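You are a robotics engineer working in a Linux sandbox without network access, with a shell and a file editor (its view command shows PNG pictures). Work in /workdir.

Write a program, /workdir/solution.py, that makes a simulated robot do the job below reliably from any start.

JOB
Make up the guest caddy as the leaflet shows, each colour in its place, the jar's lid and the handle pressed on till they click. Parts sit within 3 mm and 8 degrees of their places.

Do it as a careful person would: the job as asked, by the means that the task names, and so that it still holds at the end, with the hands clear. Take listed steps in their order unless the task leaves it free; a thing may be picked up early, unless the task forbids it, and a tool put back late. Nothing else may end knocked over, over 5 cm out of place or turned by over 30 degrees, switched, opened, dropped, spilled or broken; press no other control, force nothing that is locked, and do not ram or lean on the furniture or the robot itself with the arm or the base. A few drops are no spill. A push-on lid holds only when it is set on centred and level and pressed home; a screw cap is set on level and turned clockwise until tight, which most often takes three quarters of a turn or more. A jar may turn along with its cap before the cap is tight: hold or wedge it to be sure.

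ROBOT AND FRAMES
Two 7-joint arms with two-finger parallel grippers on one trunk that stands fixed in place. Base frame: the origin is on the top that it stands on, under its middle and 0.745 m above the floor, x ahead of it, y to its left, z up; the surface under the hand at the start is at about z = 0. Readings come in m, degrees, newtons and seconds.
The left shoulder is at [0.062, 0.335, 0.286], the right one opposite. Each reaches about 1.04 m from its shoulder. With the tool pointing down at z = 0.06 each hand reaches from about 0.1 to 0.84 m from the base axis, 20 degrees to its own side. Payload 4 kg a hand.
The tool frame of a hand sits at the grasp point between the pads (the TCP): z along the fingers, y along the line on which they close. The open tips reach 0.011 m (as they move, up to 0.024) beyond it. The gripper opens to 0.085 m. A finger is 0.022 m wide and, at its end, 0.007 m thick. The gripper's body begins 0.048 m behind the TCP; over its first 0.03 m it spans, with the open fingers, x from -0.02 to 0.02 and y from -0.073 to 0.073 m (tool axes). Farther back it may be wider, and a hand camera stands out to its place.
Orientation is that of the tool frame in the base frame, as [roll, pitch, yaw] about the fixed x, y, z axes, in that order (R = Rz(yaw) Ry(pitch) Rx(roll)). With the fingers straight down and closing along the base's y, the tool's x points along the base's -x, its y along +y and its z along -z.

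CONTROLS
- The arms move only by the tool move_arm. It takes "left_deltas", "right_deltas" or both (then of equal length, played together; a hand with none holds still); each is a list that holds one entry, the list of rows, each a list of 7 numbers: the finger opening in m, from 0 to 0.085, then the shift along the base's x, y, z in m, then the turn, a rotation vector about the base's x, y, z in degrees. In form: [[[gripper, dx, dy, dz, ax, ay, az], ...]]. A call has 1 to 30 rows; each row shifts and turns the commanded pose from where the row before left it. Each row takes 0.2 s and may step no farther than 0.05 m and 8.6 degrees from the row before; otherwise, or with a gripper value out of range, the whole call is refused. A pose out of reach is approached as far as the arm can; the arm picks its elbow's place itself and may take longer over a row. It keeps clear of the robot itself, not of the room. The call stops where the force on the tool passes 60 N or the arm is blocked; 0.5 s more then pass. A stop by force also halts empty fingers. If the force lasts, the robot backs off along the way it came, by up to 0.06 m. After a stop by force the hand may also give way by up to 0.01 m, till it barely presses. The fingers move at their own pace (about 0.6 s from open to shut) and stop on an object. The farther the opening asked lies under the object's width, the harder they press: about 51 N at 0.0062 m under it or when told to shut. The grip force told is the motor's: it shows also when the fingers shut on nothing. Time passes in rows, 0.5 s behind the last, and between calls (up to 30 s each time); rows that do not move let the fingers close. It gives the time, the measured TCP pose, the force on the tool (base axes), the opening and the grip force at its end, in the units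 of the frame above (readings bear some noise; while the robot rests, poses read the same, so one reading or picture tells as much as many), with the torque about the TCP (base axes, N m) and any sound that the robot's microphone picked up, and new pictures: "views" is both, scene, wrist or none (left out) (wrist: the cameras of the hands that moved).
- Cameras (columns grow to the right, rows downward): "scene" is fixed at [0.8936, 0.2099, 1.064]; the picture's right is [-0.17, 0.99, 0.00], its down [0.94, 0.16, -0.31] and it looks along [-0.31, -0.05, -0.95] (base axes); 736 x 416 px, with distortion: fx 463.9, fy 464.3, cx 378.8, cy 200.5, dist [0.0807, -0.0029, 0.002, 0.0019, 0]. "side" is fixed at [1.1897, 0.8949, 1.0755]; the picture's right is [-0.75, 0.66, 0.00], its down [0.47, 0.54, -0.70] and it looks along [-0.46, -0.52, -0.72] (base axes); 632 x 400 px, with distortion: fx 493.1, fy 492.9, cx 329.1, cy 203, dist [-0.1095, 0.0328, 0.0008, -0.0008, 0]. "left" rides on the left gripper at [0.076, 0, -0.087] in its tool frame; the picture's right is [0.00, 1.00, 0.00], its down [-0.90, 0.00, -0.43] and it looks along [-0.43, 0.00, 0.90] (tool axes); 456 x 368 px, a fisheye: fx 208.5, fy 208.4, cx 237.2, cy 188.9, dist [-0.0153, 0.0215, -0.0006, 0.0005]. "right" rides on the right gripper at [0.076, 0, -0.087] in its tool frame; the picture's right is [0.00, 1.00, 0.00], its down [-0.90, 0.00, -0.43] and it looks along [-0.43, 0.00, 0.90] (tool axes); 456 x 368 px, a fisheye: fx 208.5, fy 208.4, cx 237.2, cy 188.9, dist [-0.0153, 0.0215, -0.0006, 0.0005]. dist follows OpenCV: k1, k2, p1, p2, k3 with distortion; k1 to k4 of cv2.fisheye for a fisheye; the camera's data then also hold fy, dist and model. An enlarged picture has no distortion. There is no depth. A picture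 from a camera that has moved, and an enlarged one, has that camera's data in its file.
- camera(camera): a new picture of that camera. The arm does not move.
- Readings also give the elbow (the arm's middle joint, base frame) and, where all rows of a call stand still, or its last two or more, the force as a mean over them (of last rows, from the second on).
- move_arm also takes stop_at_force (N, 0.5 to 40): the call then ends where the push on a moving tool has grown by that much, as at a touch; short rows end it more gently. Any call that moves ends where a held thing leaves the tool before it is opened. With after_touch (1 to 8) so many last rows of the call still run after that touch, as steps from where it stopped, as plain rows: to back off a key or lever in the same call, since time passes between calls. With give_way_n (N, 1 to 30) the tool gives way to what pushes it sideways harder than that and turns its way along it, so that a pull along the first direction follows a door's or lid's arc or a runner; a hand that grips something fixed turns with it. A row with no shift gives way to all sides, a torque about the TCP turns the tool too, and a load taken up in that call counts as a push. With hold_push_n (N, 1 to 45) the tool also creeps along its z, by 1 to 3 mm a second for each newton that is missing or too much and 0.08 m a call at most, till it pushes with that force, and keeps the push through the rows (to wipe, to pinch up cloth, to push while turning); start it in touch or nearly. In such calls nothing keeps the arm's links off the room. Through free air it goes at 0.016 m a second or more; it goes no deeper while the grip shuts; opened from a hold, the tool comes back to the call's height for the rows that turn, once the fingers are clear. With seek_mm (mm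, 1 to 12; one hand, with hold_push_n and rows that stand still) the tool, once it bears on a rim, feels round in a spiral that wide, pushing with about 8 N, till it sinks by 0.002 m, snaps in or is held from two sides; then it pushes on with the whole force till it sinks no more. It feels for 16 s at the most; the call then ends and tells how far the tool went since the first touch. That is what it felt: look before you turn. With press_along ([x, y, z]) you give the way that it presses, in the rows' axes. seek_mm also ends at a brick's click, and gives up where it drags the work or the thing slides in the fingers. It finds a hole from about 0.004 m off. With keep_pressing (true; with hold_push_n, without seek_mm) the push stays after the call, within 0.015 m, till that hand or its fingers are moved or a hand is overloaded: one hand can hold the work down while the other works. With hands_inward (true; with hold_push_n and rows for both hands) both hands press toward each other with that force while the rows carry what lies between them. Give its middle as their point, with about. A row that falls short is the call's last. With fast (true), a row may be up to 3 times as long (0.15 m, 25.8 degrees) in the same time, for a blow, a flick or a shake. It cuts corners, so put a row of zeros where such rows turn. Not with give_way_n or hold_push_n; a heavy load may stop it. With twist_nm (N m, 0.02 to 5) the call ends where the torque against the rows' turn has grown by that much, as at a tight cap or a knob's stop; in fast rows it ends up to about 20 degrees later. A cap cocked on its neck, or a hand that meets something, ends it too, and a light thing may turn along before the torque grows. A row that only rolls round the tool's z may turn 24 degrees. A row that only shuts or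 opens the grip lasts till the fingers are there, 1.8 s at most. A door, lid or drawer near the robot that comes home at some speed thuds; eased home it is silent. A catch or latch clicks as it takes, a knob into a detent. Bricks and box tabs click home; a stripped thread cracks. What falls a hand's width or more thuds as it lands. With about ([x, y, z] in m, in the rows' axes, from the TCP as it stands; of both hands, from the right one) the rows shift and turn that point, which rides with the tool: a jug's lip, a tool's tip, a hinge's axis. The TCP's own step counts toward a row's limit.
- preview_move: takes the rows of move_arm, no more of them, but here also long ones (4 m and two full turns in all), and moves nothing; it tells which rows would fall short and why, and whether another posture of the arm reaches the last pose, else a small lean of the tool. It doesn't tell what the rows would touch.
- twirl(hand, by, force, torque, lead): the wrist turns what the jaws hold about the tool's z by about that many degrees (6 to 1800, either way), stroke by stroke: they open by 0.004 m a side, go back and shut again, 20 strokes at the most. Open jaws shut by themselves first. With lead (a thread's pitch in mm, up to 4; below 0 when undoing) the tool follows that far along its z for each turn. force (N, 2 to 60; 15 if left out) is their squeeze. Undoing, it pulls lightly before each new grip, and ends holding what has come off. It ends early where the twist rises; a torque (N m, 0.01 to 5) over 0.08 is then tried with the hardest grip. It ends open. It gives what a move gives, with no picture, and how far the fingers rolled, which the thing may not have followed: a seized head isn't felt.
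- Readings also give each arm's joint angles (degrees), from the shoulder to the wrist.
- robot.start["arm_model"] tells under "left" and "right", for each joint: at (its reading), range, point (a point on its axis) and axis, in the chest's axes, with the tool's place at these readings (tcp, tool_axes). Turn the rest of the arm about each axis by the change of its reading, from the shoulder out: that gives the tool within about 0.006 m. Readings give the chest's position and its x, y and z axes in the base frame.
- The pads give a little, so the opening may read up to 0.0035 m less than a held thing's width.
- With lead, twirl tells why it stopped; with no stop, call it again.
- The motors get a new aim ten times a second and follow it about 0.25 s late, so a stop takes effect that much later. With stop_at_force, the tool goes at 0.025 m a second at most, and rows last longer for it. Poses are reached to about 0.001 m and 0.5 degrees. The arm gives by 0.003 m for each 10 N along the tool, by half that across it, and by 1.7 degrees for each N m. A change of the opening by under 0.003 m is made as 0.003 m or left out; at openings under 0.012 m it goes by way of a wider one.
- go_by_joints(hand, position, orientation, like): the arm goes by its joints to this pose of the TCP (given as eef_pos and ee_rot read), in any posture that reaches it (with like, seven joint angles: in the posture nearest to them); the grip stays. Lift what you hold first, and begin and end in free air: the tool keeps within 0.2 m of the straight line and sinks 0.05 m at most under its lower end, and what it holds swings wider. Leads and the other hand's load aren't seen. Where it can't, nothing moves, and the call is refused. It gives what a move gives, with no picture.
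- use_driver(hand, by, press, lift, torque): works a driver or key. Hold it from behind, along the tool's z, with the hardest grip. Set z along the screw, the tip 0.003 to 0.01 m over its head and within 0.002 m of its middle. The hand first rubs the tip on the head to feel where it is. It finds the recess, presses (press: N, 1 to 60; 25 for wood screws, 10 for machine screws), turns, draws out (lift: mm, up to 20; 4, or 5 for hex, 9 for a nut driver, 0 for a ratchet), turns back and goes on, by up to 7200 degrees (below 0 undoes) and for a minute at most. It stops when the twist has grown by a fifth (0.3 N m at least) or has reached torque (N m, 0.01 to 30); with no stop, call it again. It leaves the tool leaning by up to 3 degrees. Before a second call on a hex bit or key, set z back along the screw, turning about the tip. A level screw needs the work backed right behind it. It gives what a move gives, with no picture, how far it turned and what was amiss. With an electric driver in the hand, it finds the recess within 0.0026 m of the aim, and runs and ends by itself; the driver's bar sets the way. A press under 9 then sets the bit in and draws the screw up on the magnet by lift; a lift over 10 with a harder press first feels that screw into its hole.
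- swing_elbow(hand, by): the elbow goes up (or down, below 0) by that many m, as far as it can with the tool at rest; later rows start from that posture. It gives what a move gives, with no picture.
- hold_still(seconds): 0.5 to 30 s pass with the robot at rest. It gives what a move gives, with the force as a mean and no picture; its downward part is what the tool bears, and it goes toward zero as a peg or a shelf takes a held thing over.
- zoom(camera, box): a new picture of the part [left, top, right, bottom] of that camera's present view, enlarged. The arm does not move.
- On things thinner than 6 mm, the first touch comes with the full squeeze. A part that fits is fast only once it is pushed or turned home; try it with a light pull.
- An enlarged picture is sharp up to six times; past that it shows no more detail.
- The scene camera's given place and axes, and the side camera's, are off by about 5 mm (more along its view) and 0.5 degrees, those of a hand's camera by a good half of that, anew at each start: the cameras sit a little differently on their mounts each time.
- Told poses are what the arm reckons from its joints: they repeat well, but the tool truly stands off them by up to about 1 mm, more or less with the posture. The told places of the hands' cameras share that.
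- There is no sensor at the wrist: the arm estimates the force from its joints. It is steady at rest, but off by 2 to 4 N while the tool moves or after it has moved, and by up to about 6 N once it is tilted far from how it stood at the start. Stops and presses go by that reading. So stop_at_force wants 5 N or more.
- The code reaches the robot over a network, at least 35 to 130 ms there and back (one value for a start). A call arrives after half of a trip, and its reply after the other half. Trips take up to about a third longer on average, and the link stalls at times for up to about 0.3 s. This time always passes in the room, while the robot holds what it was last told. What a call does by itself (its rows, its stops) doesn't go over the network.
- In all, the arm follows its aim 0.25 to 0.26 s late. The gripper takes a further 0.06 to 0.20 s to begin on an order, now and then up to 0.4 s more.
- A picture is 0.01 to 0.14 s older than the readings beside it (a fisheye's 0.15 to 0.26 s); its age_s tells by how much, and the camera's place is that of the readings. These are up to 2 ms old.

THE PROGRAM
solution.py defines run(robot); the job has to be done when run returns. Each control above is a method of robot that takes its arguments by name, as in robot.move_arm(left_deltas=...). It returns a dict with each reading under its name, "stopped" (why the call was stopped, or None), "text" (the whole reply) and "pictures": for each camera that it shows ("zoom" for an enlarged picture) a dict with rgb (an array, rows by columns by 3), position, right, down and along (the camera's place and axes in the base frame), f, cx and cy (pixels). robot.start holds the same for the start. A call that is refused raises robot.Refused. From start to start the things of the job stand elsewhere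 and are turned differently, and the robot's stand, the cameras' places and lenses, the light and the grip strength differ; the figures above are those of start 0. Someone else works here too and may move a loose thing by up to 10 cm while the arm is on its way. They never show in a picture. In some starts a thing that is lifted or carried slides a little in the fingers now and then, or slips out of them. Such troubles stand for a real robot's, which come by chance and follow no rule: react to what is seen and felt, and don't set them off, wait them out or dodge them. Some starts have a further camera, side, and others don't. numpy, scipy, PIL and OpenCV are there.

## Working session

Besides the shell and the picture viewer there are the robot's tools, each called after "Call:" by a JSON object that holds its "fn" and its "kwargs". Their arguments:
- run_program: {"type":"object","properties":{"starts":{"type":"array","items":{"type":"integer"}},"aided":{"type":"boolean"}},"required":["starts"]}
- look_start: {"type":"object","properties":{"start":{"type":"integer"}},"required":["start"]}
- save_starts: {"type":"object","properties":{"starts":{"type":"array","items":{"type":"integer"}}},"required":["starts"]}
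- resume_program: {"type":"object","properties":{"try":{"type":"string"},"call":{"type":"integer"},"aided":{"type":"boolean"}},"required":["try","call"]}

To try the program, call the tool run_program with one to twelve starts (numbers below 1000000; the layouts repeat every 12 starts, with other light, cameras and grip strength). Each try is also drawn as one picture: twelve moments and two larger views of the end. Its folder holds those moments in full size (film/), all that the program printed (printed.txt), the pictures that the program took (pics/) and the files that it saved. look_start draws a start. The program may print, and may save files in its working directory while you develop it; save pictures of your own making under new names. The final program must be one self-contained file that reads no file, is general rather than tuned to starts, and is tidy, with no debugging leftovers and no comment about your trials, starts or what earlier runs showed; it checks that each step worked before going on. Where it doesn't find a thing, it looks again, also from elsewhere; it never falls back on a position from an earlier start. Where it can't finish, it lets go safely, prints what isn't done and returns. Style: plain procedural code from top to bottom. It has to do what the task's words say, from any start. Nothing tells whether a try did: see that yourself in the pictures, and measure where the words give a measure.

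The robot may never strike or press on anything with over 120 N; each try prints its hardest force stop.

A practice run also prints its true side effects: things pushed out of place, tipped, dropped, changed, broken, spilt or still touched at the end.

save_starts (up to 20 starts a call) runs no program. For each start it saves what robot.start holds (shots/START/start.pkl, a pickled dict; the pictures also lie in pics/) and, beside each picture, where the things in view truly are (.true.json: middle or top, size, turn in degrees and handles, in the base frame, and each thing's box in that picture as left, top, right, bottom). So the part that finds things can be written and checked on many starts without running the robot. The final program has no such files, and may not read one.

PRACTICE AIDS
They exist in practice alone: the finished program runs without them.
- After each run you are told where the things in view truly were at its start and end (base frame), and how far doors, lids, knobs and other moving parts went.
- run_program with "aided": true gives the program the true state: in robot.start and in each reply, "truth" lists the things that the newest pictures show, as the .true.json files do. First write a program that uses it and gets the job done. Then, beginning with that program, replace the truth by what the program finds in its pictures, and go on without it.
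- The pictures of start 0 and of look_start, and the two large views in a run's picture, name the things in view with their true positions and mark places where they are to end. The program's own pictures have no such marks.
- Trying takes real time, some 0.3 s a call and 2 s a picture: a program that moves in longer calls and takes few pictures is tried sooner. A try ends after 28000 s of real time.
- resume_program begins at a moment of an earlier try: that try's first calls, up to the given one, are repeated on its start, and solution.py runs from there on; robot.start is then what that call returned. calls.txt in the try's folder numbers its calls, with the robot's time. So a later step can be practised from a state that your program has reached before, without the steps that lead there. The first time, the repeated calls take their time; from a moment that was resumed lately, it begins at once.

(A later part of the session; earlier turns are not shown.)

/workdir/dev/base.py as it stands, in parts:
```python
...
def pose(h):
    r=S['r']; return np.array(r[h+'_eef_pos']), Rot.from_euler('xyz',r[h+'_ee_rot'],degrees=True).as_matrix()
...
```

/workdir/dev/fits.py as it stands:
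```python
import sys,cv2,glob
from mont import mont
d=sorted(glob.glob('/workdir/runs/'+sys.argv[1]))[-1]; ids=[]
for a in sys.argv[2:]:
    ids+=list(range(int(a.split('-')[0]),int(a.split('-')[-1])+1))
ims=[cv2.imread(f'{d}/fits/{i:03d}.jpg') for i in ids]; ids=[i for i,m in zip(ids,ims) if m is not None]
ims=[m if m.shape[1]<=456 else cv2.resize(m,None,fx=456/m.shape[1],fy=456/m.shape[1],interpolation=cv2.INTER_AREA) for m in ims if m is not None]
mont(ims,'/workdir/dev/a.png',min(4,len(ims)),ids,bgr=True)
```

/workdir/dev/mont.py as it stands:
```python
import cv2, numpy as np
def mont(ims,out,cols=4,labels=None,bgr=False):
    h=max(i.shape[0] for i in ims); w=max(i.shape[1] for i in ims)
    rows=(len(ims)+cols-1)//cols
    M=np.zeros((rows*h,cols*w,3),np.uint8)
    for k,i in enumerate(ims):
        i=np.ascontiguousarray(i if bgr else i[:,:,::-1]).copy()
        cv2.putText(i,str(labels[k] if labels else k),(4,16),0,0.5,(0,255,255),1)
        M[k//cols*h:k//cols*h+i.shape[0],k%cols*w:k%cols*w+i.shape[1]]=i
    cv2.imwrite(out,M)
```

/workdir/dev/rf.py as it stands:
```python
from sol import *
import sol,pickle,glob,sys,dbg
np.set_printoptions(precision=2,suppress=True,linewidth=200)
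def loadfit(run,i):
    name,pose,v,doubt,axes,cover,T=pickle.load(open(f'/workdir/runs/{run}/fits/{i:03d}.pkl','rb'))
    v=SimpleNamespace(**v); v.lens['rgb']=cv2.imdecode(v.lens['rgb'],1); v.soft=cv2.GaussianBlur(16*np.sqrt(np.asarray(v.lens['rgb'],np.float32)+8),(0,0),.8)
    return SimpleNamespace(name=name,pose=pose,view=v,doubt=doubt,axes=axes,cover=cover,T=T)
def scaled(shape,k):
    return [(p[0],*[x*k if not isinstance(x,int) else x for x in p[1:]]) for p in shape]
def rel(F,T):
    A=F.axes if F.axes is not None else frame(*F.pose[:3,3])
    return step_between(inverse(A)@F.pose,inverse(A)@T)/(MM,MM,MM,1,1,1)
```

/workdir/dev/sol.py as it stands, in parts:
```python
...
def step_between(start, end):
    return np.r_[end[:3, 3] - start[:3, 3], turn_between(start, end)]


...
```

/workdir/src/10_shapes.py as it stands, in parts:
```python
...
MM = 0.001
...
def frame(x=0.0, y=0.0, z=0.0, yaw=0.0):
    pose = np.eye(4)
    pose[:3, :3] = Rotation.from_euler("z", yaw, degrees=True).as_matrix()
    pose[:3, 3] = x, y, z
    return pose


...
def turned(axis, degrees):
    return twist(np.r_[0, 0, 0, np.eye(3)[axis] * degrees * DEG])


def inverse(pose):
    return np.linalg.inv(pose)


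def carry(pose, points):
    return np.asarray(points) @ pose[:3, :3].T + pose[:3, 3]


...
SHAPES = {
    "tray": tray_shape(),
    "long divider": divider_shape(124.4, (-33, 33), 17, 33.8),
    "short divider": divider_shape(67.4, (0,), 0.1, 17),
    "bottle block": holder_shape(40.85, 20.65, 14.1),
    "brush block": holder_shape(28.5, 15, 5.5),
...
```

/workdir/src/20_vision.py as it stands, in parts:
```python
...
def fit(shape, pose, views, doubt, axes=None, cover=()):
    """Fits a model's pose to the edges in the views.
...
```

```bash
cd /workdir; cat src/30_motion.py
```

```text
# ---------------------------------------------------------------- moving

SLIDE = 0.016


def tool_pose(hand):
    pose = np.eye(4)
    pose[:3, :3] = Rotation.from_euler("xyz", state.now[hand + "_ee_rot"], degrees=True).as_matrix()
    pose[:3, 3] = state.now[hand + "_eef_pos"]
    return pose


def other_hand(hand):
    return HANDS[hand == "left"]


def width_of(hand):
    return float(np.clip(state.now[hand + "_width"], 0, OPEN))


def step_between(start, end):
    return np.r_[end[:3, 3] - start[:3, 3], turn_between(start, end)]


def stepped(pose, step):
    """The pose shifted by step[:3] and turned in its place by step[3:] (degrees), in base axes."""
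    pose = pose.copy()
    pose[:3, :3] = Rotation.from_rotvec(step[3:], degrees=True).as_matrix() @ pose[:3, :3]
    pose[:3, 3] += step[:3]
    return pose


def send(hand, steps, **options):
    """One call of the arm, with the opening that the hand was last given. Returns why it stopped."""
    rows = [[float(state.opening[hand]), *map(float, step)] for step in steps]
    ask("move_arm", **{hand + "_deltas": [rows]}, views="none", **options)
    return state.now["stopped"]


def wrist_of(pose):
    return carry(pose, (0, 0, -HAND_LENGTH))


def high_elbow(hand, pose):
    """The highest place that the elbow can have with the tool at that pose."""
    axis = wrist_of(pose) - SHOULDER[hand]
    length = np.linalg.norm(axis)
    axis, along = axis / length, (UPPER_ARM ** 2 - FOREARM ** 2 + length ** 2) / (2 * length)
    up = UP - axis[2] * axis
    return SHOULDER[hand] + along * axis + np.sqrt(max(UPPER_ARM ** 2 - along ** 2, 0)) * up / np.linalg.norm(up)


def lift_elbow(hand):
    """Swings the elbow back up when it has sagged to the side, where the arm could brush the leaflet."""
    elbow, axis = state.now[hand + "_elbow"] - SHOULDER[hand], wrist_of(tool_pose(hand)) - SHOULDER[hand]
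    axis /= np.linalg.norm(axis)
    out = elbow - (elbow @ axis) * axis
    sag = np.linalg.norm(out) * np.hypot(*axis[:2]) - out[2]
    if sag > 0.012:
        ask("swing_elbow", hand=hand, by=float(sag))


def spaced(poses):
    """The steps from pose to pose, cut to what the arm takes in one row."""
    steps = []
    for step in map(step_between, poses, poses[1:]):
        count = int(max(np.linalg.norm(step[:3]) / 0.035, np.linalg.norm(step[3:]) / 7)) + 1
        steps += [step / count] * count
    return steps


def follow(hand, poses):
    """Moves the tool through free air, straight from pose to pose. Returns why it stopped, if it did."""
    path = list(accumulate(spaced([tool_pose(hand), *poses]), stepped, initial=tool_pose(hand)))
    for leg in np.array_split(path[1:], len(path) // 18 + 1):
        if send(hand, spaced([tool_pose(hand), *leg])):
            return state.now["stopped"]
        lift_elbow(hand)
    return None


def settle(hand, goal, within=0.25):
    """Brings the tool exactly to a pose in free air, to within so many mm. Returns whether it came close.

    The arm skips steps under a millimetre or half a degree, so it goes out and comes back.
    """
    detour = np.array([3 * MM, 3 * MM, 5 * MM, 1.5, 1.5, 1.5])
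    for _ in range(5):
        miss = step_between(tool_pose(hand), goal)
        if np.abs(miss[:3] * (1, 1, 0.5)).max() < within * MM and np.abs(miss[3:]).max() < within / 2:
            break
        path = [tool_pose(hand), stepped(goal, detour), raised(goal, detour[2]), raised(goal, detour[2] / 2), goal, goal]
        if send(hand, spaced(path)):
            break
    return at_pose(hand, goal, 2.5)


def creep(hand, shift, force):
    """Goes by that shift, slowly at both ends, or till it meets that force. Returns why it stopped, if it did."""
    depth = np.linalg.norm(shift)
    shares = np.ones(int(np.clip(depth / (2.2 * MM), 1, 26)))
    shares[8:-4] += max(0, depth / (2.2 * MM) - len(shares)) / max(1, len(shares) - 12)
    return send(hand, np.outer(shares / shares.sum(), np.r_[shift, 0, 0, 0]), stop_at_force=force)


def draw(hand, shift):
    """Goes by that shift at an easy pace, as out of a hole."""
    count = int(np.linalg.norm(shift) / 0.008) + 1
    return send(hand, np.tile(np.r_[shift, 0, 0, 0] / count, (count, 1)))


def pause(hand):
    send(hand, np.zeros((2, 6)))


def set_opening(hand, opening):
    state.opening[hand] = float(np.clip(opening, 0, OPEN))
    pause(hand)


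def bearing(hand, point):
    return np.degrees(np.arctan2(*(point[:2] - SHOULDER[hand][:2])[::-1]))


def wrist_turn(hand, pose):
    """The tool's heading from the arm's line, from -360 to 0; the wrist's stop lies at both ends."""
    return (yaw_of(pose) - bearing(hand, wrist_of(pose))) % 360 - 360


def stretch(hand, pose):
    return np.linalg.norm(wrist_of(pose) - SHOULDER[hand])


def reaches(hand, pose):
    """Whether the arm gets there with its elbow up, clear of the robot, and its wrist's joints clear of their stops."""
    if not 0.3 < stretch(hand, pose) < ARM_REACH or stretch(other_hand(hand), pose) < 0.25:
        return False
    elbow = high_elbow(hand, pose)
    x, y, z = (wrist_of(pose) - elbow) @ pose[:3, :3] / FOREARM
    return np.hypot(*elbow[:2]) > 0.16 and -0.38 < z < 0.97 and abs(np.arctan2(y, x)) < 160 * DEG


def leaflet_gap(hand, pose):
    """How near the middle line of the arm comes to the leaflet."""
    joints = carry(inverse(table_frame()), [SHOULDER[hand], high_elbow(hand, pose), wrist_of(pose)])
    return LEAFLET.query(np.linspace(joints[:2], joints[1:], 15))[0].min()


def top_points(shape, pose, spacing=3 * MM):
    """Points all over the upward faces of a model."""
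    found = []
    for piece in filter(extent, shape):
        middle, half = extent(piece)
        k = np.abs(pose[2, :3]).argmax()
        spans = [np.linspace(-h, h, int(2 * h / spacing) + 2) for h in half]
        spans[k] = half[k] * np.sign(pose[2, k])
        points = np.stack(np.meshgrid(*spans), -1).reshape(-1, 3)
        if piece[0] in ("rod", "drum") and piece[4] == k:
            flat = np.arange(3) != k
            points[:, flat] *= piece[2] / np.maximum(np.linalg.norm(points[:, flat], axis=1), piece[2])[:, None]
        found.append(middle + points)
    return carry(pose, np.vstack(found))


def frame_points(shape):
    """Points along the edges of the boxes round a model's pieces."""
    boxes = [("box", *extent(piece)) for piece in shape if extent(piece)]
    return outline(boxes, None, 0.012)[0]


def standing_models(without=None):
    """Model and pose of the tray and of every part that has been found and is not in a hand."""
    parts = [p for p in state.parts if p.pose is not None and p is not without and not p.hand]
    return [(SHAPES["tray"], state.tray)] + [(SHAPES[p.kind], p.pose) for p in parts]


def load_of(hand):
    return next((part for part in state.parts if part.hand == hand), None)


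def obstacles(without=None, later=False):
    """Points on top of all that the working hand has to keep clear of: now also the other hand with a load, but not later."""
    models = standing_models(without) + [(STANDS["tray"], state.tray)]
    models += [(STANDS[part.kind], part.stand) for part in state.parts if part.stand is not None]
    for part in state.parts:
        if part.hand not in (None, state.working) and not later:
            models.append((gripper_shape(part.width), part.pose @ inverse(part.in_hand)))
            models += [(SHAPES[part.kind], part.pose)] * (part is not without)
    leaflet = [carry(table_frame(), LEAFLET.data - (back, 0, 0)) for back in (0, 0.05, 0.1)]
    return np.vstack([top_points(*model) for model in models] + leaflet)


def route(hand, goal, grounds):
    """Poses from here to the goal, high enough for the hand and its load, which may slide, to clear the ground."""
    start, load = tool_pose(hand), load_of(hand)
    body = frame_points(gripper_shape(state.opening[hand]))
    if load:
        carried = carry(load.in_hand, frame_points(SHAPES[load.kind]))
        body = np.vstack([body, carried, carried - SLIDE * start[2, :3]])
    roll = state.now[hand + "_joint angles"][6]
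    turn, told_turn = wrist_turn(hand, start), -180 - roll if hand == "left" else roll - 180
    turn += 360 * round((told_turn - turn) / 360)
    spin = bearing(hand, wrist_of(goal)) + wrist_turn(hand, goal) - bearing(hand, wrist_of(start)) - turn
    rest = step_between(stepped(start, np.r_[0, 0, 0, 0, 0, spin]), goal)
    count = int(max(np.linalg.norm(rest[:2]) / 0.025, abs(spin) / 6, np.linalg.norm(rest[3:]) / 4)) + 2
    poses = [stepped(stepped(stepped(start, np.r_[0, 0, 0, 0, 0, spin]), rest * share),
                     np.r_[0, 0, 0, 0, 0, spin * (share - 1)]) for share in np.linspace(0, 1, count)]
    heights = []
    for pose in poses:
        points = carry(pose, body)
        cells = np.clip((points[:, :2] / 0.005 + 250).astype(int), 0, 499)
        heights.append(pose[2, 3] + (grounds[cells[:, 0], cells[:, 1]] - points[:, 2]).max() + 0.015)
    heights[0], heights[-1] = max(heights[0], start[2, 3]), max(heights[-1], goal[2, 3])
    heights = np.minimum(np.maximum.accumulate(heights), np.maximum.accumulate(heights[::-1])[::-1])
    return [raised(pose, height - pose[2, 3]) for pose, height in zip(poses, heights)] + [goal]


def ground_map():
    """Heights of all that stands on the table, in cells of 5 mm, spread by a safe margin."""
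    grounds = np.full((500, 500), state.least_height, np.float32)
    points = obstacles()
    cells = np.clip((points[:, :2] / 0.005 + 250).astype(int), 0, 499)
    np.maximum.at(grounds, tuple(cells.T), points[:, 2])
    return cv2.dilate(grounds, cv2.getStructuringElement(cv2.MORPH_ELLIPSE, (11, 11)))


def parking_pose(hand):
    side = np.sign(SHOULDER[hand][1])
    return pointing_down(0.38, side * 0.6, 0.36, side * 40 - 90)


def unwind(hand):
    """Lifts the hand high and parks it by the arm's joints, so that the arm has its plain posture whatever it had."""
    start, park = tool_pose(hand), raised(parking_pose(hand), 0.08)
    plain = [-40, 15, 0, 65, 0, 100, -90 * float(np.sign(SHOULDER[hand][1]))]
    for share in (0, 0.5, 1):
        follow(hand, [frame(*(park - start)[:3, 3] * (share, share, 1)) @ start])
        with suppress(state.robot.Refused):
            return ask("go_by_joints", hand=hand, position=park[:3, 3].tolist(), like=plain,
                       orientation=Rotation.from_matrix(park[:3, :3]).as_euler("xyz", degrees=True).tolist())


def at_pose(hand, goal, within):
    """Whether the tool is at a pose, to within so many mm and degrees."""
    return np.abs(step_between(tool_pose(hand), goal) / (MM, MM, MM, 1, 1, 1)).max() < within


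def travel(hand, goal):
    """Goes to the goal over all that is in the way, and higher after a stop. Ends early if the load is lost."""
    for extra in (0, 0.04, 0.08):
        stop = follow(hand, route(hand, goal, ground_map() + extra))
        note('   at', hand, np.abs(step_between(tool_pose(hand), goal) / (MM, MM, MM, 1, 1, 1)).max(), state.now[hand + "_joint angles"])
        if not stop and not extra and not at_pose(hand, goal, 12):
            unwind(hand)
        elif not stop or "left the tool" in stop:
            return
    raise Stuck("the arm is blocked")


def use(hand):
    """Makes this the working hand and gets the other one out of its way, unless that holds a part out to it."""
    if state.working not in (None, hand) and not load_of(state.working):
        travel(state.working, parking_pose(state.working))
    state.working = hand


def viewing_pose(hand, point, height, turn, ahead=0.03):
    """A pose from which the hand's camera sees the point, with the wrist turned that far."""
    pose = pointing_down(*point[:2], height, bearing(hand, point) + turn)
    pose = pose @ frame(-ahead)
    away = pose[:2, 3] - SHOULDER[hand][:2]
    limit = np.sqrt((ARM_REACH - 0.003) ** 2 - (height + HAND_LENGTH - SHOULDER[hand][2]) ** 2)
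    pose[:2, 3] = SHOULDER[hand][:2] + away * np.clip(np.linalg.norm(away), 0.3, limit) / np.linalg.norm(away)
    return pose


# ---------------------------------------------------------------- truing the cameras on the tray

def see_tray(camera, cover=()):
    """The tray's pose as a camera sees it, how well the model fits, and the view.

    One edge of a wall is easily taken for the other, so the fit is also tried a wall's thickness aside.
    """
    shape = SHAPES["tray"]
    view = look_at(camera, box_round(shape, state.tray, 0.03))
    pose = fit(shape, state.tray, [view], (28, 28, 12, 1, 1, 5), cover=cover)[0]
    fits = [fit(shape, pose @ frame(x, y), [view], (5, 5, 5, 0.6, 0.6, 1), cover=cover)
            for x, y in product((0, -0.009, 0.009), repeat=2)]
    return (*max(fits, key=lambda found: found[1]), view)


def true_hand_camera(hand):
    """Finds how the camera sits on the hand, and the tray's place, from looks at four headings."""
    shape = SHAPES["tray"]
    marks = np.array([(x, y, 0.03) for x in (-0.07, 0, 0.07) for y in (-0.13, 0, 0.13)])
    fits = []
    for turn, along in ((-45, 0.05), (-135, -0.05), (-225, 0.05), (-315, -0.05)):
        travel(hand, viewing_pose(hand, carry(state.tray, (0, along, 0)), 0.21, turn))
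        pause(hand)
        fits.append(see_tray(hand))
        if fits[-1][1] > SEEN:
            state.tray = frame(*fits[-1][0][:2, 3], MAT_Z, yaw_of(fits[-1][0]))
    views = [view for _, _, view in fits]
    for doubt in ((4, 4, 3, 0.6, 0.6, 0.8), (2, 2, 2, 0.5, 0.5, 0.5), (1, 1, 1, 0.3, 0.3, 0.3)):
        least = max(SEEN, max(support for _, support, _ in fits) - 0.13)
        sights = [(view, project(view.lens, view.pose, carry(pose, marks))) for pose, support, view in fits if support > least]
        if len(sights) < 3:
            return False

        def misses(guess):
            points = carry(state.tray @ frame(guess[6], guess[7], 0, guess[8]), marks)
            pixels = [project(view.lens, view.told @ twist(guess[:6]), points) - seen for view, seen in sights]
            return np.r_[np.ravel(pixels), guess[:3] / (5 * MM), guess[3:6] / (0.5 * DEG)]

        guess = least_squares(misses, np.zeros(9), loss="soft_l1", f_scale=0.5).x
        state.mount[hand], state.tray = twist(guess[:6]), state.tray @ frame(guess[6], guess[7], 0, guess[8])
        for view in views:
            view.pose = view.told @ state.mount[hand]
        fits = [(*fit(shape, state.tray, [view], doubt), view) for view in views]
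    for view in views:
        note_mat_colour(view)
    note('trued', hand, guess[:3] / MM, guess[3:6] / DEG, np.abs(misses(np.r_[guess[:6], 0, 0, 0])).max(), [round(f[1], 2) for f in fits])
    return np.abs(guess[3:6]).max() < 1.3 * DEG


def true_fixed_camera(camera):
    seen, support, view = see_tray(camera)
    if support > SEEN:
        view.pose = state.tray @ inverse(seen) @ view.pose
        state.mount[camera] = inverse(view.told) @ view.pose
        note_mat_colour(view)
    return support > SEEN
```

```bash
cd /workdir; cat src/40_plan.py
```

```text
# ---------------------------------------------------------------- choosing a grasp

# Headings of the jaws in a part's frame: closing along its x, along its y, or any way.
ALONG_X, ALONG_Y, ANY_WAY = (90, 270), (0, 180), range(0, 360, 15)

# Ways to take a part from its top, the better first: the headings of the jaws, the width between
# them, and where the finger tips' middle lies: y and z (mm).
GRIPS = {
    "long divider": [(ALONG_X, 6, y, 13) for y in (0, -15, 15, -52, 52)],
    "short divider": [(ALONG_X, 6, s * y, z) for y, z in ((19, 13), (28, 13), (45, 20)) for s in (-1, 1)],
    "bottle block": [(*across, 0, z) for z in (22, 32, 35.5) for across in ((ALONG_X, 58), (ALONG_Y, 82))],
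    "brush block": [(across, 58, 0, z) for z in (22, 32, 35.5) for across in (ALONG_X, ALONG_Y)],
    "dish": [(*across, 0, z) for z in (22, 32, 35.5) for across in ((ALONG_Y, 82), (ALONG_X, 58))],
    "bottle": [(ANY_WAY, 27, 0, 37), (ANY_WAY, 27, 0, 47), (ANY_WAY, 22, 0, 68)],
    "brush": [(ALONG_Y, 9.2, 0, 106)],
    "jar": [(ANY_WAY, 56, 0, z) for z in (32, 45.5)],
    "lid": [(ANY_WAY, 55, 0, 2.5)],
    "soap": [(*across, 0, z) for across in ((ALONG_X, 40), (ALONG_Y, 62)) for z in (7.5, 9.5)],
    "carton": [(ALONG_X, 55, 0, 50), (ALONG_X, 55, 0, 57), (ALONG_Y, 40, 0, 55)],
    "handle": [(ALONG_X, 18, 0, z) for z in (109, 115)],
}
BAR = 126

# Heights over a part's underside at which the finger tips are clear of what stands round its place (mm).
# A part that is held lower is let go there, well inside its place, and slides the last bit.
WALLS = {"bottle block": [35.5], "brush block": [35.5], "dish": [35.5], "jar": [35.5, 45.5], "bottle": [46]}


def first_plan(plans):
    return next(filter(None, plans), None)


def symmetries(kind):
    return [frame(yaw=yaw) for yaw in range(0, 360, 15 if kind in ROUND else 360 if kind == "brush" else 180)]


def grasps(part, lean):
    """The tool's poses in the part's frame, leaning by that much to either side, each with its width and rank.

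    The tool leans about the jaws' line, but about the bar on the handle.
    """
    for rank, (headings, width, y, z) in enumerate(GRIPS[part.kind]):
        z = max(z, (z if part.kind == "bottle" and width < 27 else 2.3) + 11 * np.sin(lean * DEG))
        pivot, axis = (BAR, 0) if part.kind == "handle" else (z, 1)
        for heading, side in product(headings, {lean, -lean}):
            tool = frame(0, y * MM, pivot * MM, heading) @ turned(1, 180) @ turned(axis, side)
            yield backed(tool, tip_of(width * MM) - (pivot - z) * MM), width * MM, rank


def side_grasps(part):
    """Like grasps, but from the side, for a slim part that lies: across a shaft or on a divider's edges."""
    if part.kind == "brush":
        upward = np.degrees(np.arctan2(part.pose[2, 1], part.pose[2, 0]))
        spots = [(frame(0, 0, z * MM, upward + spin), rank + abs(spin) / 30) for rank, z in enumerate((45, 25, 62))
                 for spin in (0, -15, 15, -30, 30)]
        width, rolls, depths = 0.01, (0, 180), (0.009, 0.0037)
    elif part.kind == "handle":
        spots = [(frame(0, y * MM, 0.125, yaw), abs(y) / 80) for y in (-75, 75, -100, 100) for yaw in (0, 180)]
        width, rolls, depths = 0.008, (90, 270), (0.009, 0.005)
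    else:
        end = bounds(SHAPES[part.kind])[1][1]
        spots = [(frame(yaw=yaw) @ frame(0, s * share * end, 0.017), rank) for rank, share in enumerate((0.8, 0.67, 0.55))
                 for s in (-1, 1) for yaw in (0, 180)]
        width, rolls, depths = 0.034, (90, 270), (0.009, 0.0018)
    for (spot_, rank), roll, depth in product(spots, rolls, depths):
        for lean in (0, -25, 25) if part.kind == "brush" else (0,):
            tips = spot_ @ turned(1, lean - 90) @ frame(yaw=roll)
            yield backed(tips, tip_of(width) - depth), width, rank / 2 + abs(lean) / 25 + (depth < 0.009) / 2


def upper_faces(part):
    """Frames in a compact part's middle with z upward out of one of its faces and y along a span that fits the jaws.

    Each comes with the part's half sizes along its axes.
    """
    middle, half = bounds(SHAPES[part.kind])
    round_ = part.kind in ROUND
    upward = np.degrees(np.arctan2(part.pose[2, 1], part.pose[2, 0]))
    spins = (0,) if not round_ else (upward,) if 45 < tilt_of(part.pose) < 135 else (0, 30, 60)
    for spin, turn in product(spins, Rotation.create_group("O")):
        face, sizes = frame(*middle, spin) @ twist(np.r_[0, 0, 0, turn.as_rotvec()]), np.abs(turn.inv().apply(half))
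        if (part.pose @ face)[2, 2] > 0.65 and sizes[1] < 0.0415 and not (round_ and abs(face[2, 1]) > 0.5):
            yield face, sizes


def face_grasps(face, sizes, lean):
    """Like grasps, but from that face, and no deeper than the pads are long."""
    width, (sin, cos) = np.ceil(2 * sizes[1] / MM - 0.05) * MM, np.abs(turned(2, lean)[1, :2])
    depth = min(sizes[0] * sin + sizes[2] * cos, sizes[2] / cos + 0.015)
    return [(backed(face @ turned(1, 180 + lean), tip_of(width) - min(beyond, 0.036 - depth)), width, rank / 2)
            for rank, beyond in enumerate((0.008, 0.002, -0.005))]


def skin(shape):
    """Points all over the surface of a model's solid pieces."""
    found = []
    for piece in filter(extent, shape):
        middle, half = extent(piece)
        points = np.random.default_rng(0).uniform(-1, 1, (1200, 3))
        size = np.abs(points).max(1)
        if piece[0] in ("rod", "drum"):
            size = np.maximum(size, np.linalg.norm(np.delete(points, piece[4], 1), axis=1))
        found.append(middle + half * points / size[:, None])
    return np.vstack(found)


def rough_grasps(part, lean):
    """Like grasps, but any by which the jaws would meet the part from opposite sides, however it lies."""
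    points = carry(part.pose, skin(SHAPES[part.kind]))
    anchors = [carry(part.pose, middle + share * half * (half == half.max()))
               for middle, half in filter(None, map(extent, SHAPES[part.kind])) for share in (0, -0.7, 0.7)]
    for anchor, yaw, axis, side in product(anchors, range(0, 180, 15), (0, 1) if lean else (0,), {lean, -lean}):
        tips = frame(*anchor, yaw) @ turned(1, 180) @ turned(axis, side)
        x, y, z = carry(inverse(tips), points).T
        for depth in (0.009, 0.003, -0.006, -0.015):
            between = (np.abs(x) < 0.011) & (np.abs(y) < 0.06) & (z < depth)
            if between.sum() < 10:
                break
            low, high = y[between].min(), y[between].max()
            first, second = (np.c_[x, z][between & (np.abs(y - end) < MM)].mean(0) for end in (low, high))
            skew = np.linalg.norm(first - second) / (high - low)
            bite = min(min(0.011 - abs(aside), depth - ahead) for aside, ahead in (first, second))
            tool = tips @ frame(0, (low + high) / 2, depth - tip_of(min(high - low, OPEN)))
            if high - low < 0.075 and skew < 0.7 and bite > 1.5 * MM and clearance(tool, high - low, high - low + 6 * MM, points) > MM:
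                rank = 8 * skew + 0.012 / bite + lean / 30 + (high - low + np.linalg.norm(anchor - middle_of(part))) / 0.04
                yield from ((inverse(part.pose) @ tool @ frame(yaw=roll), high - low, rank) for roll in (0, 180))


def clearance(tool, width, opening, points):
    """The least gap between the points and the room that the hand sweeps on its way to that pose.

    A gap ahead of the hand counts fourfold, as the way in is watched by force.
    """
    tool = tool @ frame(z=tip_of(width) - tip_of(opening))
    local = tool[:3, :3].T @ (points - tool[:3, 3]).T
    x, y, z = local[:, (np.abs(local[0]) < 0.11) & (np.abs(local[1]) < 0.09) & (local[2] < tip_of(opening) + 3 * MM)]
    least = 0.01
    for _, middle, half in gripper_shape(opening):
        aside = np.maximum(np.abs(x - middle[0]) - half[0], np.abs(y - middle[1]) - half[1])
        least = np.maximum(aside, 4 * (z - middle[2] - half[2])).min(initial=least)
        low = carry(tool, middle)[2] - np.abs(tool[2, :3]) @ half
        if low < 0.03:
            least = min(least, 4 * (low - ground_under(carry(tool, middle))))
    return least


def ease(hand, tool, width, opening, points):
    """How well the hand can work at a pose: above 0 if it can, and higher with room and reach to spare."""
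    wound = abs(wrist_turn(hand, tool) + 180)
    if tool[2, 2] > -0.6 or wound > 160 or not (reaches(hand, tool) and reaches(hand, raised(tool, 0.06))):
        return -1.0
    gap = min(clearance(tool, width, opening, points) / MM, (leaflet_gap(hand, tool) - 0.055) / MM / 4)
    if gap < 0.3:
        return -1.0
    return 3 + min(gap, 5) - max(0, stretch(hand, tool) - 0.6) * 10 - max(0, wound - 110) / 60 - wound / 1000


def release_opening(width):
    return float(np.clip(width + 5 * MM, 0.013, OPEN))


def failures(part, hand, tool):
    """How often that hand has failed with the part at about that pose."""
    return sum(hand == other and np.linalg.norm((tool - pose)[:3, 3]) < 0.008 and abs(tool[:3, 1] @ pose[:3, 1]) > 0.94
               and tool[:3, 2] @ pose[:3, 2] > 0.98 for other, pose in part.failed)


def ways_to_take(part, pose, choices, hands):
    """Those of the grasps with which one of the hands can take the part at that pose, but for those that failed twice."""
    points, ways = obstacles(part), []
    for hand, (grasp, width, rank) in product(hands, choices):
        failed = failures(part, hand, pose @ grasp)
        for opening in sorted({min(OPEN, width + 13 * MM), min(OPEN, width + 6 * MM)}, reverse=True):
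            taking = ease(hand, pose @ grasp, width, opening, points)
            if taking > 0 and failed < 2:
                ways.append(SimpleNamespace(part=part, pose=pose, hand=hand, grasp=grasp, width=width, opening=opening,
                                            rank=rank + 1.5 * failed, taking=taking + 150 * (opening - width)))
    return ways


def best_plan(ways, goals, purpose):
    """The best pair of a way to take a part and a goal to put it at, or None."""
    points, best, known = ways and obstacles(ways[0].part, True), None, {}
    for way in ways:
        tips = carry(way.grasp, (0, 0, tip_of(way.width)))[2]
        for goal, wall in product(goals, WALLS.get(way.part.kind, [0]) if purpose == "place" else [0]):
            slide = max(0, wall * MM - tips)
            tool = raised(goal @ way.grasp, slide)
            key = (way.hand, way.width, *np.rint(tool[:3].ravel() * 5000).astype(int))
            if key not in known:
                known[key] = ease(way.hand, tool, way.width, release_opening(way.width), points)
                known[key] /= 1 + failures(way.part, way.hand, tool)
            merit = min(way.taking, known[key] + 2) + 0.3 * (way.taking + known[key]) - way.rank - 30 * slide
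            merit += (way.hand == state.working) / 2 - np.linalg.norm(turn_between(way.pose, goal)) / 150
            if known[key] > 0 and (not best or merit > best.merit):
                best = SimpleNamespace(**vars(way), goal=goal, slide=slide, merit=merit, purpose=purpose)
    return best


def goal_of(part):
    """Where a part is to be, given where the thing that takes it is."""
    if not part.host:
        return state.tray @ part.place
    return (part.host.pose if part.host.done else goal_of(part.host)) @ part.place


def direct_plan(part, pose, hands=HANDS):
    """A way to bring the part straight to its place. The handle is taken aslant, or its bar hides its legs from the camera."""
    goals = [goal_of(part) @ turn for turn in symmetries(part.kind)]
    leans = (15, 30, 45, 0) if part.kind == "handle" else (0,)
    return first_plan(best_plan(ways_to_take(part, pose, list(grasps(part, lean)), hands), goals, "place") for lean in leans)


def free_spots(part, attitude=np.eye(4)):
    """Poses for the part on the mat with room round them, the best first and well apart."""
    near, rest = cKDTree(obstacles(part, True)[:, :2]), lying(part.kind, attitude)
    x, y = np.meshgrid(np.arange(-0.11, 0.13, 0.02), np.arange(-0.38, 0.39, 0.02))
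    footprint = top_points(SHAPES[part.kind], rest, 7 * MM)
    spots = []
    for yaw in (0,) if part.kind in ROUND and tilt_of(attitude) < 45 else (0, 90, 45, 135):
        points = np.c_[x.ravel(), y.ravel(), 0 * x.ravel()][:, None] + carry(frame(yaw=yaw), footprint)
        on_mat = (np.abs(points[..., :2] - (0.005, 0)) < (0.143, 0.404)).all(2)
        in_tray = (np.abs(points[..., :2]) < (0.08, 0.14)).all(2)
        room = near.query(carry(state.tray, points)[..., :2])[0].min(1) * (on_mat & ~in_tray).all(1)
        spots += [(min(r, 0.04) - 0.03 * np.hypot(a, b) - 0.2 * max(0, a - 0.06), a, b, yaw) for r, a, b in zip(room, x.flat, y.flat) if r > 0.01]
    chosen = []
    for _, a, b, yaw in sorted(spots, reverse=True):
        if all(np.hypot(a - other[0], b - other[1]) > 0.035 or yaw != other[3] for other in chosen):
            chosen.append((a, b, 0, yaw))
    return [state.tray @ frame(*spot_) @ rest for spot_ in chosen]


def rests(part):
    """Poses in which the part can be left standing: in its own stand, or free on the mat if it stands by itself."""
    stand = [] if part.stand is None else [part.stand]
    return stand if part.kind in ("brush", "handle") else stand + free_spots(part)


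def rest_plan(ways, rest):
    kind = "bottle" if ways[0].part.kind == "brush" else ways[0].part.kind
    return best_plan(ways, [rest @ turn for turn in symmetries(kind)], "rest")


def ferry_plan(part, hands=HANDS, shunned=()):
    """A way to stand the part upright where a hand can take it from to its place, and well away from the shunned points."""
    for lean in (0, 15, 30, 45)[part.kind == "handle":]:
        ways = sorted(ways_to_take(part, part.pose, list(grasps(part, lean)), hands), key=lambda way: way.rank - way.taking)
        places = [rest for rest in (rests(part) if ways else [])
                  if (np.linalg.norm((rest - part.pose)[:3, 3]) > 0.01 or tilt_of(part.pose) > 10)
                  and all(np.linalg.norm(rest[:2, 3] - point[:2]) > 0.13 for point in shunned)
                  and any(stretch(way.hand, raised(rest, 0.1) @ turned(1, 180)) < 0.85 for way in ways)]
        for rest in places[:60]:
            plan = rest_plan(ways[:40], rest)
            if plan and plan.merit > 5 and direct_plan(part, plan.goal):
                return plan
    return None


def offering_way(hand, part, grasp, inward):
    """The poses by which a hand turns from pointing down till it holds the part upright out to the other, or None.

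    It ends pointing that many degrees inward from straight ahead.
    """
    side = np.sign(SHOULDER[hand][1])
    tool = frame(yaw=-side * inward - np.degrees(np.arctan2(grasp[1, 2], grasp[0, 2]))) @ grasp
    tool[:3, 3] = 0.42, -0.12 * side, max(0.29, 0.37 - sum(bounds(SHAPES[part.kind]))[2] + grasp[2, 3])
    down = Rotation.align_vectors([-UP], [tool[:3, 2]])[0].as_rotvec(degrees=True)
    poses = [stepped(tool, share * np.r_[0, 0.15 * side, 0, down]) for share in np.linspace(1, 0, 10)]
    return poses if all(reaches(hand, pose) and leaflet_gap(hand, pose) > 0.075 for pose in poses) else None


def taking_over_plan(part):
    """How the working hand can take the part from the other one. A divider is set down, to be taken afresh."""
    taker = [state.working]
    return "divider" in part.kind and ferry_plan(part, taker) or direct_plan(part, part.pose, taker)


def supposing(parts, working, planner, **changes):
    """What the planner would come up with after those changes to the parts, with that hand at work."""
    before, worked = [vars(part).copy() for part in parts], state.working
    for part in parts:
        vars(part).update(changes)
    state.working = working
    plan = planner()
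    for part, values in zip(parts, before):
        vars(part).update(values)
    state.working = worked
    return plan


def side_ways(part):
    """The ways to take a slim part that lies, the better first."""
    ways = ways_to_take(part, part.pose, list(side_grasps(part)), HANDS)
    return sorted(ways, key=lambda way: way.rank - way.taking + 3 * (way.hand == placing_hand(part)))


def offer_plan(part):
    """A way to take a slim part that lies, so that the other hand can then take it from its top."""
    for way, inward in product(side_ways(part)[:8], (90, 110, 70)):
        poses, in_hand = offering_way(way.hand, part, way.grasp, inward), inverse(way.grasp)
        if poses and supposing([part], other_hand(way.hand), lambda: taking_over_plan(part), hand=way.hand, width=way.width,
                               in_hand=in_hand, pose=poses[-1] @ in_hand):
            return SimpleNamespace(**vars(way), merit=way.taking, purpose="offer", inward=inward)
    return None


def either_way(part, rest):
    """A resting pose, and the same turned end for end."""
    middle = frame(*carry(rest, bounds(SHAPES[part.kind])[0]))
    return [middle @ frame(yaw=yaw) @ inverse(middle) @ rest for yaw in (0, 180)]


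def turning_moves(part):
    """The ways to take a tipped compact part by an upper face, each with the attitude in which to leave it.

    A part need only be rolled well past its balance and drops the rest of the way, so a pose comes
    with each: that in which it is let go, in the frame in which it will rest. The better moves come first.
    """
    moves = []
    for (face, sizes), lean in product(upper_faces(part), (0, 25, -25, 45, -45)):
        ways = ways_to_take(part, part.pose, face_grasps(face, sizes, lean), HANDS)
        for roll in (0, 52, -52, 70, -70, 90, -90):
            side = np.sign(roll)
            if ways and abs(lean + roll) < 53 and not 0 < abs(roll) < np.degrees(np.arctan2(sizes[0], sizes[2])) + 14:
                attitude, edge = turned(1, 90 * side) @ inverse(face), face @ frame(side * sizes[0], 0, -sizes[2])
                upright = abs(attitude[2, 2]) if "block" in part.kind else attitude[2, 2]
                merit = max(way.taking - way.rank for way in ways) - (abs(lean) + abs(lean + roll)) / 40 + 20 * upright
                moves.append((merit, ways, upright > 0.9, attitude, edge @ turned(1, roll - 90 * side) @ inverse(edge)))
    return [move[1:] for move in sorted(moves, key=lambda move: -move[0])]


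def turning_plan(part):
    """A way to roll a tipped compact part upright, or to move it so that it can then be stood upright.

    Failing that, any such move to a pose that it has not had yet.
    """
    fallback = None
    for ways, upright, attitude, release in turning_moves(part)[:24]:
        places = [rest for spot_ in free_spots(part, attitude)[:16] for rest in either_way(part, spot_)]
        places = [rest for rest in places if all(np.abs(rest - pose).max() > 0.03 for pose in part.visited)]
        for group in [places] if upright else [[rest] for rest in places]:
            plan = best_plan(ways, [rest @ release for rest in group], "rest")
            if plan and plan.merit > 5:
                fallback = fallback or plan
                if upright or supposing([part], plan.hand, lambda: ferry_plan(part), pose=group[0]):
                    return plan
    return fallback


def placing_hand(part):
    return min(HANDS, key=lambda hand: np.linalg.norm(goal_of(part)[:3, 3] - SHOULDER[hand]))


def flat_attitude(part):
    """The attitude nearest to its present one in which a tipped part lies still."""
    up, half = part.pose[2, :3], bounds(SHAPES[part.kind])[1]
    if part.kind == "brush" or part.kind in ROUND and abs(up[2]) < 0.7 * (part.kind != "lid"):
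        up = up * (1, 1, 0)
    else:
        up = up * (np.arange(3) == np.abs(up / (half ** 2 if part.kind in STANDS else 1)).argmax())
    along = np.eye(3)[np.argmax(half * (up == 0))]
    return twist(np.r_[0, 0, 0, Rotation.align_vectors([UP, (0, 1, 0)], [up, along], [np.inf, 1])[0].as_rotvec()])


def laying_plan(part, ways, purpose="rest"):
    """A way to lay the part on free mat: a slim one where the hand that is not to place it can take it up for the other."""
    giver, fallback = other_hand(placing_hand(part)), None
    for way in sorted(ways, key=lambda way: way.rank - way.taking)[:3]:
        for attitude in (flat_attitude(part), turned(1, 180) @ inverse(way.grasp)):
            spots = sorted(free_spots(part, attitude), key=lambda spot_: stretch(giver, frame(*spot_[:2, 3]) @ turned(1, 180)) > 0.66)
            for plan in filter(None, (best_plan([way], either_way(part, spot_), purpose) for spot_ in spots[:12])):
                if part.kind not in STANDS or supposing([part], giver, lambda: offer_plan(part), pose=plan.goal):
                    return plan
                fallback = fallback or plan
    return fallback


def overhung(part):
    """Whether the handle would be in the way of lifting the part."""
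    handle = state.parts[-1]
    if handle is part or handle.pose is None:
        return False
    own, over = top_points(SHAPES[part.kind], part.pose), top_points(SHAPES["handle"], handle.pose)
    return cKDTree(own[:, :2]).query(over[over[:, 2] > own[:, 2].max() + 0.01, :2])[0].min(initial=1) < 0.004


def own_plan(part):
    """The next move with the part itself toward its place, the simplest first."""
    if overhung(part):
        return None
    plan = direct_plan(part, part.pose) or ferry_plan(part)
    if part.kind in STANDS:
        return plan or offer_plan(part) or laying_plan(part, side_ways(part))
    return plan or turning_plan(part)


def salvage_plan(part):
    """A way to get a part that lies awkwardly onto free mat, by any grasp. A carton would not bear that."""
    if overhung(part) or part.kind == "carton":
        return None
    choices = [choice for lean in (0, 20, 40) for choice in rough_grasps(part, lean)]
    return laying_plan(part, ways_to_take(part, part.pose, choices, HANDS), "salvage")


def clearing_plan(part, planner):
    """A way to stand elsewhere one of the neighbours that keep the planner from a plan for the part.

    The handle stands nowhere but on its stands or loosely in its sockets.
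    """
    def works_without(absent):
        return supposing(absent, state.working, lambda: planner(part), pose=None)

    points = middle_of(part), goal_of(part)[:3, 3]
    loose = [other for other in state.parts if other is not part and other.pose is not None and not other.done]
    gaps = [cKDTree(top_points(SHAPES[other.kind], other.pose)[:, :2]).query(np.array(points)[:, :2])[0].min() for other in loose]
    blocking = [loose[k] for k in np.argsort(gaps)[4::-1] if gaps[k] < 0.2]
    if not blocking or not works_without(blocking):
        return None
    for other in blocking.copy():
        rest = [kept for kept in blocking if kept is not other]
        blocking = rest if rest and works_without(rest) else blocking
    return first_plan(ferry_plan(other) or direct_plan(other, other.pose) if other.kind == "handle" else ferry_plan(other, HANDS, points)
                      for other in blocking)


def next_plan(part):
    return own_plan(part) or clearing_plan(part, own_plan) or salvage_plan(part) or clearing_plan(part, salvage_plan)
```

```bash
cd /workdir/dev; grep -n "fit 1[456][0-9] \|plan\|LOST\|grip " ../runs/035_start1030/log.txt | sed -n '/fit 14/,/fit 169/p' | head -50; python3 fits.py 035_start1030 151 153 155 158 161 164
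```

```text
366:[657]    fit 140 look_after bottle 0.95 [ 0.41 -0.47 -0.22  0.15  0.11 -0.  ]
369:[657] plan pink bottle place left 0.027 0.04 14.9642
371:[665]    fit 141 grip bottle 0.97 [ 0.12  0.87  0.5   0.06 -0.34 -0.  ]
372:[670] grip 26.8 20.5
374:[675]    fit 142 measure_in_hand bottle 0.89 [-1.34  0.3   0.83  0.22 -0.27  0.  ]
375:[676]    fit 143 measure_hosts tray 0.95 [ 0.11  0.15  0.06  0.   -0.01 -0.01]
376:[677]    fit 144 measure_hosts bottle block 0.91 [0.21 0.16 0.3  0.06 0.01 0.06]
377:[677]    fit 145 measure_hosts bottle block 0.86 [ 0.27 -0.22  0.09  0.06  0.01  0.27]
379:[687]    fit 146 look_after bottle 0.93 [ 0.67 -0.2  -0.1   0.09  0.21  0.  ]
382:[687] plan teal toothbrush place left 0.0092 0.0222 15.7816
384:[694]    fit 147 grip brush 0.95 [ 0.48  1.81  0.35  0.12 -0.06  0.13]
385:[699] grip 9.9 24.6
389:[704] LOST teal toothbrush [-90.14 223.81  99.91   0.08   0.1   -0.64]
403:[723] plan teal toothbrush rest left 0.01 0.023 14.2473
405:[730]    fit 148 grip brush 0.94 [-0.86  1.86 -0.52 -0.02  0.11 -0.14]
406:[735] grip 9.9 25.0
409:[741] LOST teal toothbrush [  -4.88 -194.29   56.16   38.19  -83.31   31.8 ]
427:[766] plan teal toothbrush offer right 0.01 0.023 9.3752
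430:[779]    fit 149 grip brush 0.82 [ 0.08  2.79 -0.49  0.15  0.14 -0.14]
431:[779]    fit 150 grip brush 0.84 [ 0.48  0.57 -0.    0.   -0.    0.  ]
432:[784] grip 9.9 24.1
433:[787]    fit 151 measure_in_hand brush 0.58 [ 0.08  0.68 -0.13  0.03  0.2  -0.34]
434:[787]    fit 152 measure_in_hand brush 0.78 [ 0.32  0.4   6.73  0.08  1.64 -0.63]
436:[794]    fit 153 measure_in_hand brush 0.83 [-0.42 -0.07 -0.53  0.01 -0.02  0.16]
437:[794]    fit 154 measure_in_hand brush 0.82 [ 0.11  0.09 -3.48  0.04  1.94  0.28]
438:[794] plan over ('place', np.float64(13.726875014421386), array([ 0.  , -0.  ,  0.13]))
440:[800]    fit 155 grip brush 0.57 [ 0.88  3.94  0.38  1.21  0.31 -0.6 ]
441:[800]    fit 156 grip brush 0.38 [-28.22  -2.05  -0.4   -0.46  -0.5   10.67]
442:[800]    fit 157 grip brush 0.23 [  1.11   0.7   -0.27  -0.22   0.13 -14.98]
443:[800] plan over ('place', np.float64(13.726875014421386), array([ 0.  , -0.  ,  0.13]))
445:[803]    fit 158 grip brush 0.54 [ 1.05  4.09  0.39  1.34  0.29 -1.57]
446:[803]    fit 159 grip brush 0.47 [-18.8   -0.18  -0.14  -0.26  -0.5    3.74]
447:[803]    fit 160 grip brush 0.39 [ 1.09  0.47 -0.36 -0.34  0.11  3.65]
448:[803] plan over ('place', np.float64(13.726875014421386), array([ 0.  , -0.  ,  0.13]))
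450:[806]    fit 161 grip brush 0.53 [0.96 3.83 0.34 1.11 0.29 0.21]
451:[806]    fit 162 grip brush 0.43 [-21.44  -0.36  -0.24   0.01  -0.49   0.03]
452:[806]    fit 163 grip brush 0.42 [ 1.02  0.12 -0.39 -0.21  0.05 -9.13]
453:[806] plan over ('place', np.float64(13.726875014421386), array([ 0.  , -0.  ,  0.13]))
455:[809]    fit 164 grip brush 0.43 [0.85 0.43 0.78 0.13 0.14 0.52]
456:[809]    fit 165 grip brush 0.37 [-28.84  -2.34  -0.48  -0.39  -0.79   1.03]
457:[809]    fit 166 grip brush 0.33 [  0.57   1.63  -0.13  -0.36   0.07 -15.01]
460:[822]    fit 167 look_after brush 0.71 [ 0.1  -0.27  0.11 -0.03  0.04 -0.31]
461:[822]    fit 168 look_after brush 0.84 [ 0.14 -0.02 -0.   -0.    0.   -0.17]
462:[822] plan teal toothbrush offer right 0.01 0.023 9.9498
464:[829]    fit 169 grip brush 0.87 [-0.08  0.11 -0.33  0.09  0.16 -0.03]
```

View /workdir/dev/a.png

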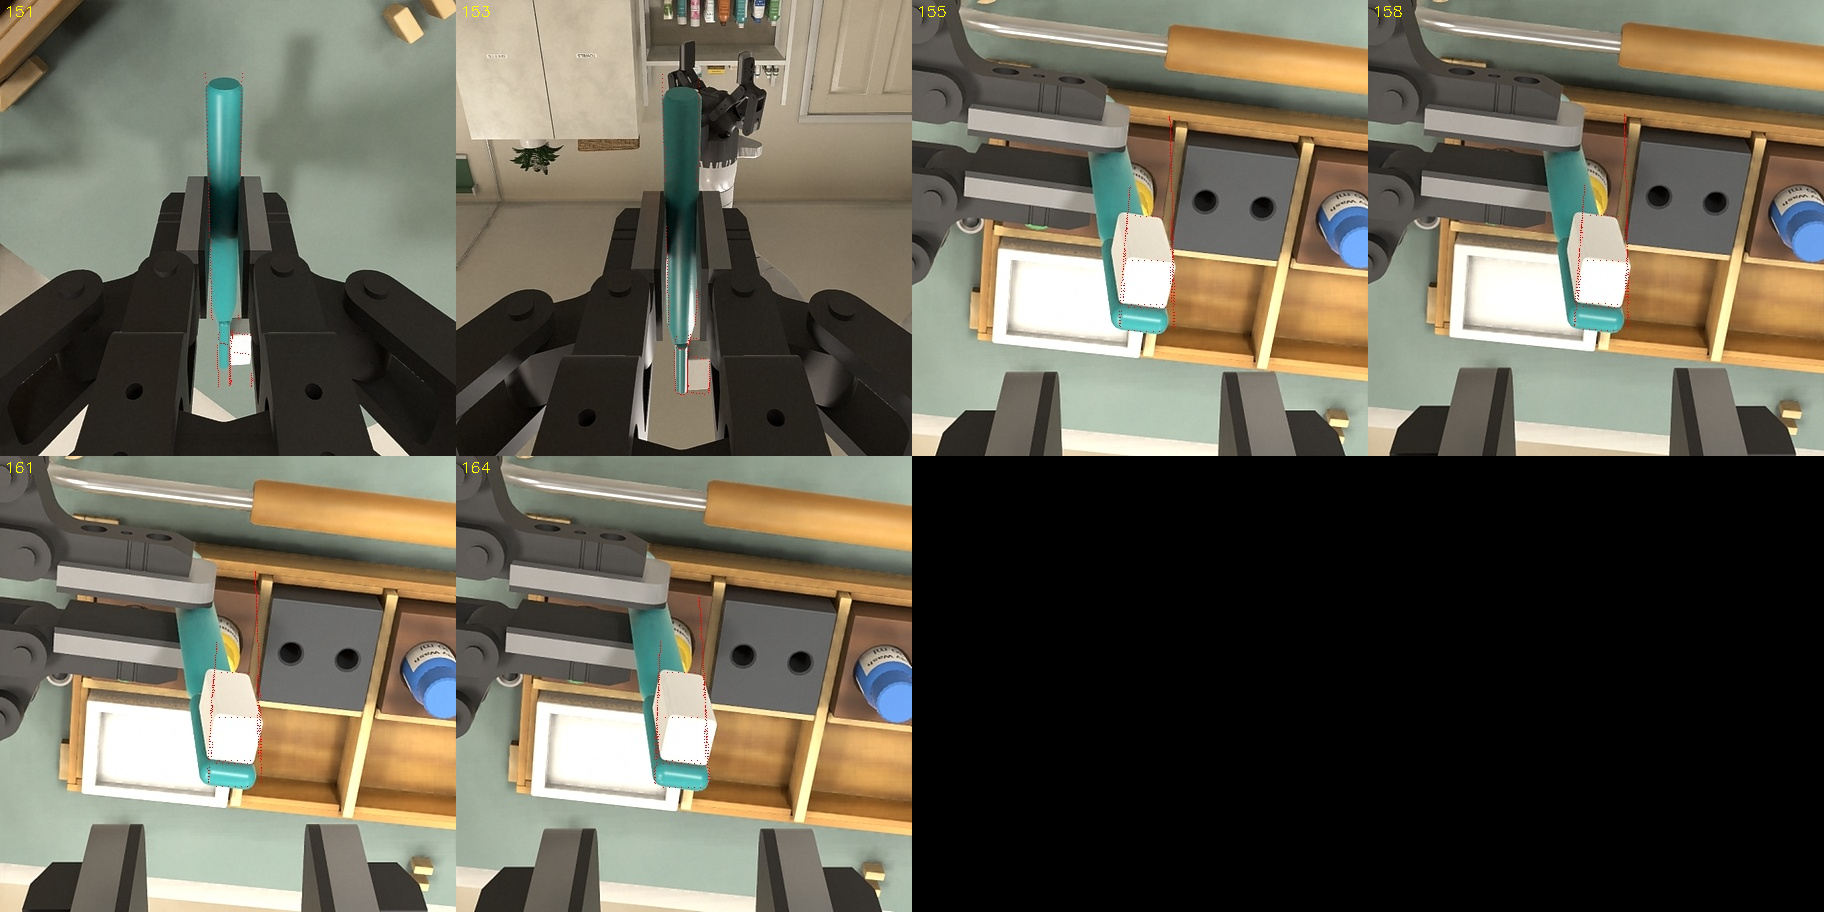

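```bash
cd /workdir/dev; cat > t26.py <<'E'
from rf import *
import time
sh=SHAPES['brush']
for i in (155,158,161,164):
    F=loadfit('035_start1030',i)
    giver=[h for h in F.view.hands if h[2]=='right'][0][1]
    pivot=giver.copy(); pivot[:3,3]=carry(F.pose,(0,0,.12))
    for swing in (0,-5,5,-10,10):
        P=pivot@turned(1,swing)@inverse(pivot)@F.pose
        T,s=fit(sh,P,[F.view],(6,6,4,3,3,15),None,F.cover)
        print(i,swing,round(s,2),step_between(inverse(pivot)@F.pose@frame(z=.12),inverse(pivot)@T@frame(z=.12))/(MM,MM,MM,1,1,1))
E
python3 t26.py
```

```text
155 0 0.59 [-0.57 -1.43  0.93  3.16 -2.25  0.34]
155 -5 0.68 [-0.85 -1.32  0.52  2.89 -4.24  0.13]
155 5 0.85 [-0.51 -1.44 -0.46  8.96  5.7  -0.1 ]
155 -10 0.45 [-0.72 -1.42  0.67  1.69 -7.87 -0.1 ]
155 10 0.81 [-0.3  -1.49 -0.37  8.49  6.55  1.14]
158 0 0.59 [-0.4  -1.6   1.01  4.21 -2.18  0.38]
158 -5 0.64 [-0.87 -1.39  0.67  4.82 -4.1   0.04]
158 5 0.85 [-0.54 -1.51 -0.38  9.05  5.71 -0.04]
158 -10 0.43 [-0.63 -1.47  0.86  0.13 -7.84  0.48]
158 10 0.83 [-0.32 -1.55 -0.28  8.47  6.54  1.13]
161 0 0.52 [-0.6  -1.41  0.89  2.23 -2.22  0.49]
161 -5 0.64 [-0.86 -1.35  0.7   4.42 -4.13  0.31]
161 5 0.86 [-0.52 -1.46 -0.36  9.01  5.72 -0.06]
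161 -10 0.42 [-0.68 -1.42  0.9   0.23 -7.66  0.51]
161 10 0.8 [-0.22 -1.57 -0.25  8.52  6.56  1.17]
164 0 0.54 [-0.28 -1.42  1.05  2.83 -1.98  0.38]
164 -5 0.64 [-0.67 -1.26  0.63  0.33 -3.97  0.3 ]
164 5 0.85 [-0.36 -1.38 -0.38  8.93  5.69 -0.15]
164 -10 0.43 [-0.57 -1.29  0.8  -0.04 -7.5   0.48]
164 10 0.81 [-0.22 -1.38 -0.27  8.16  6.6   1.08]
```

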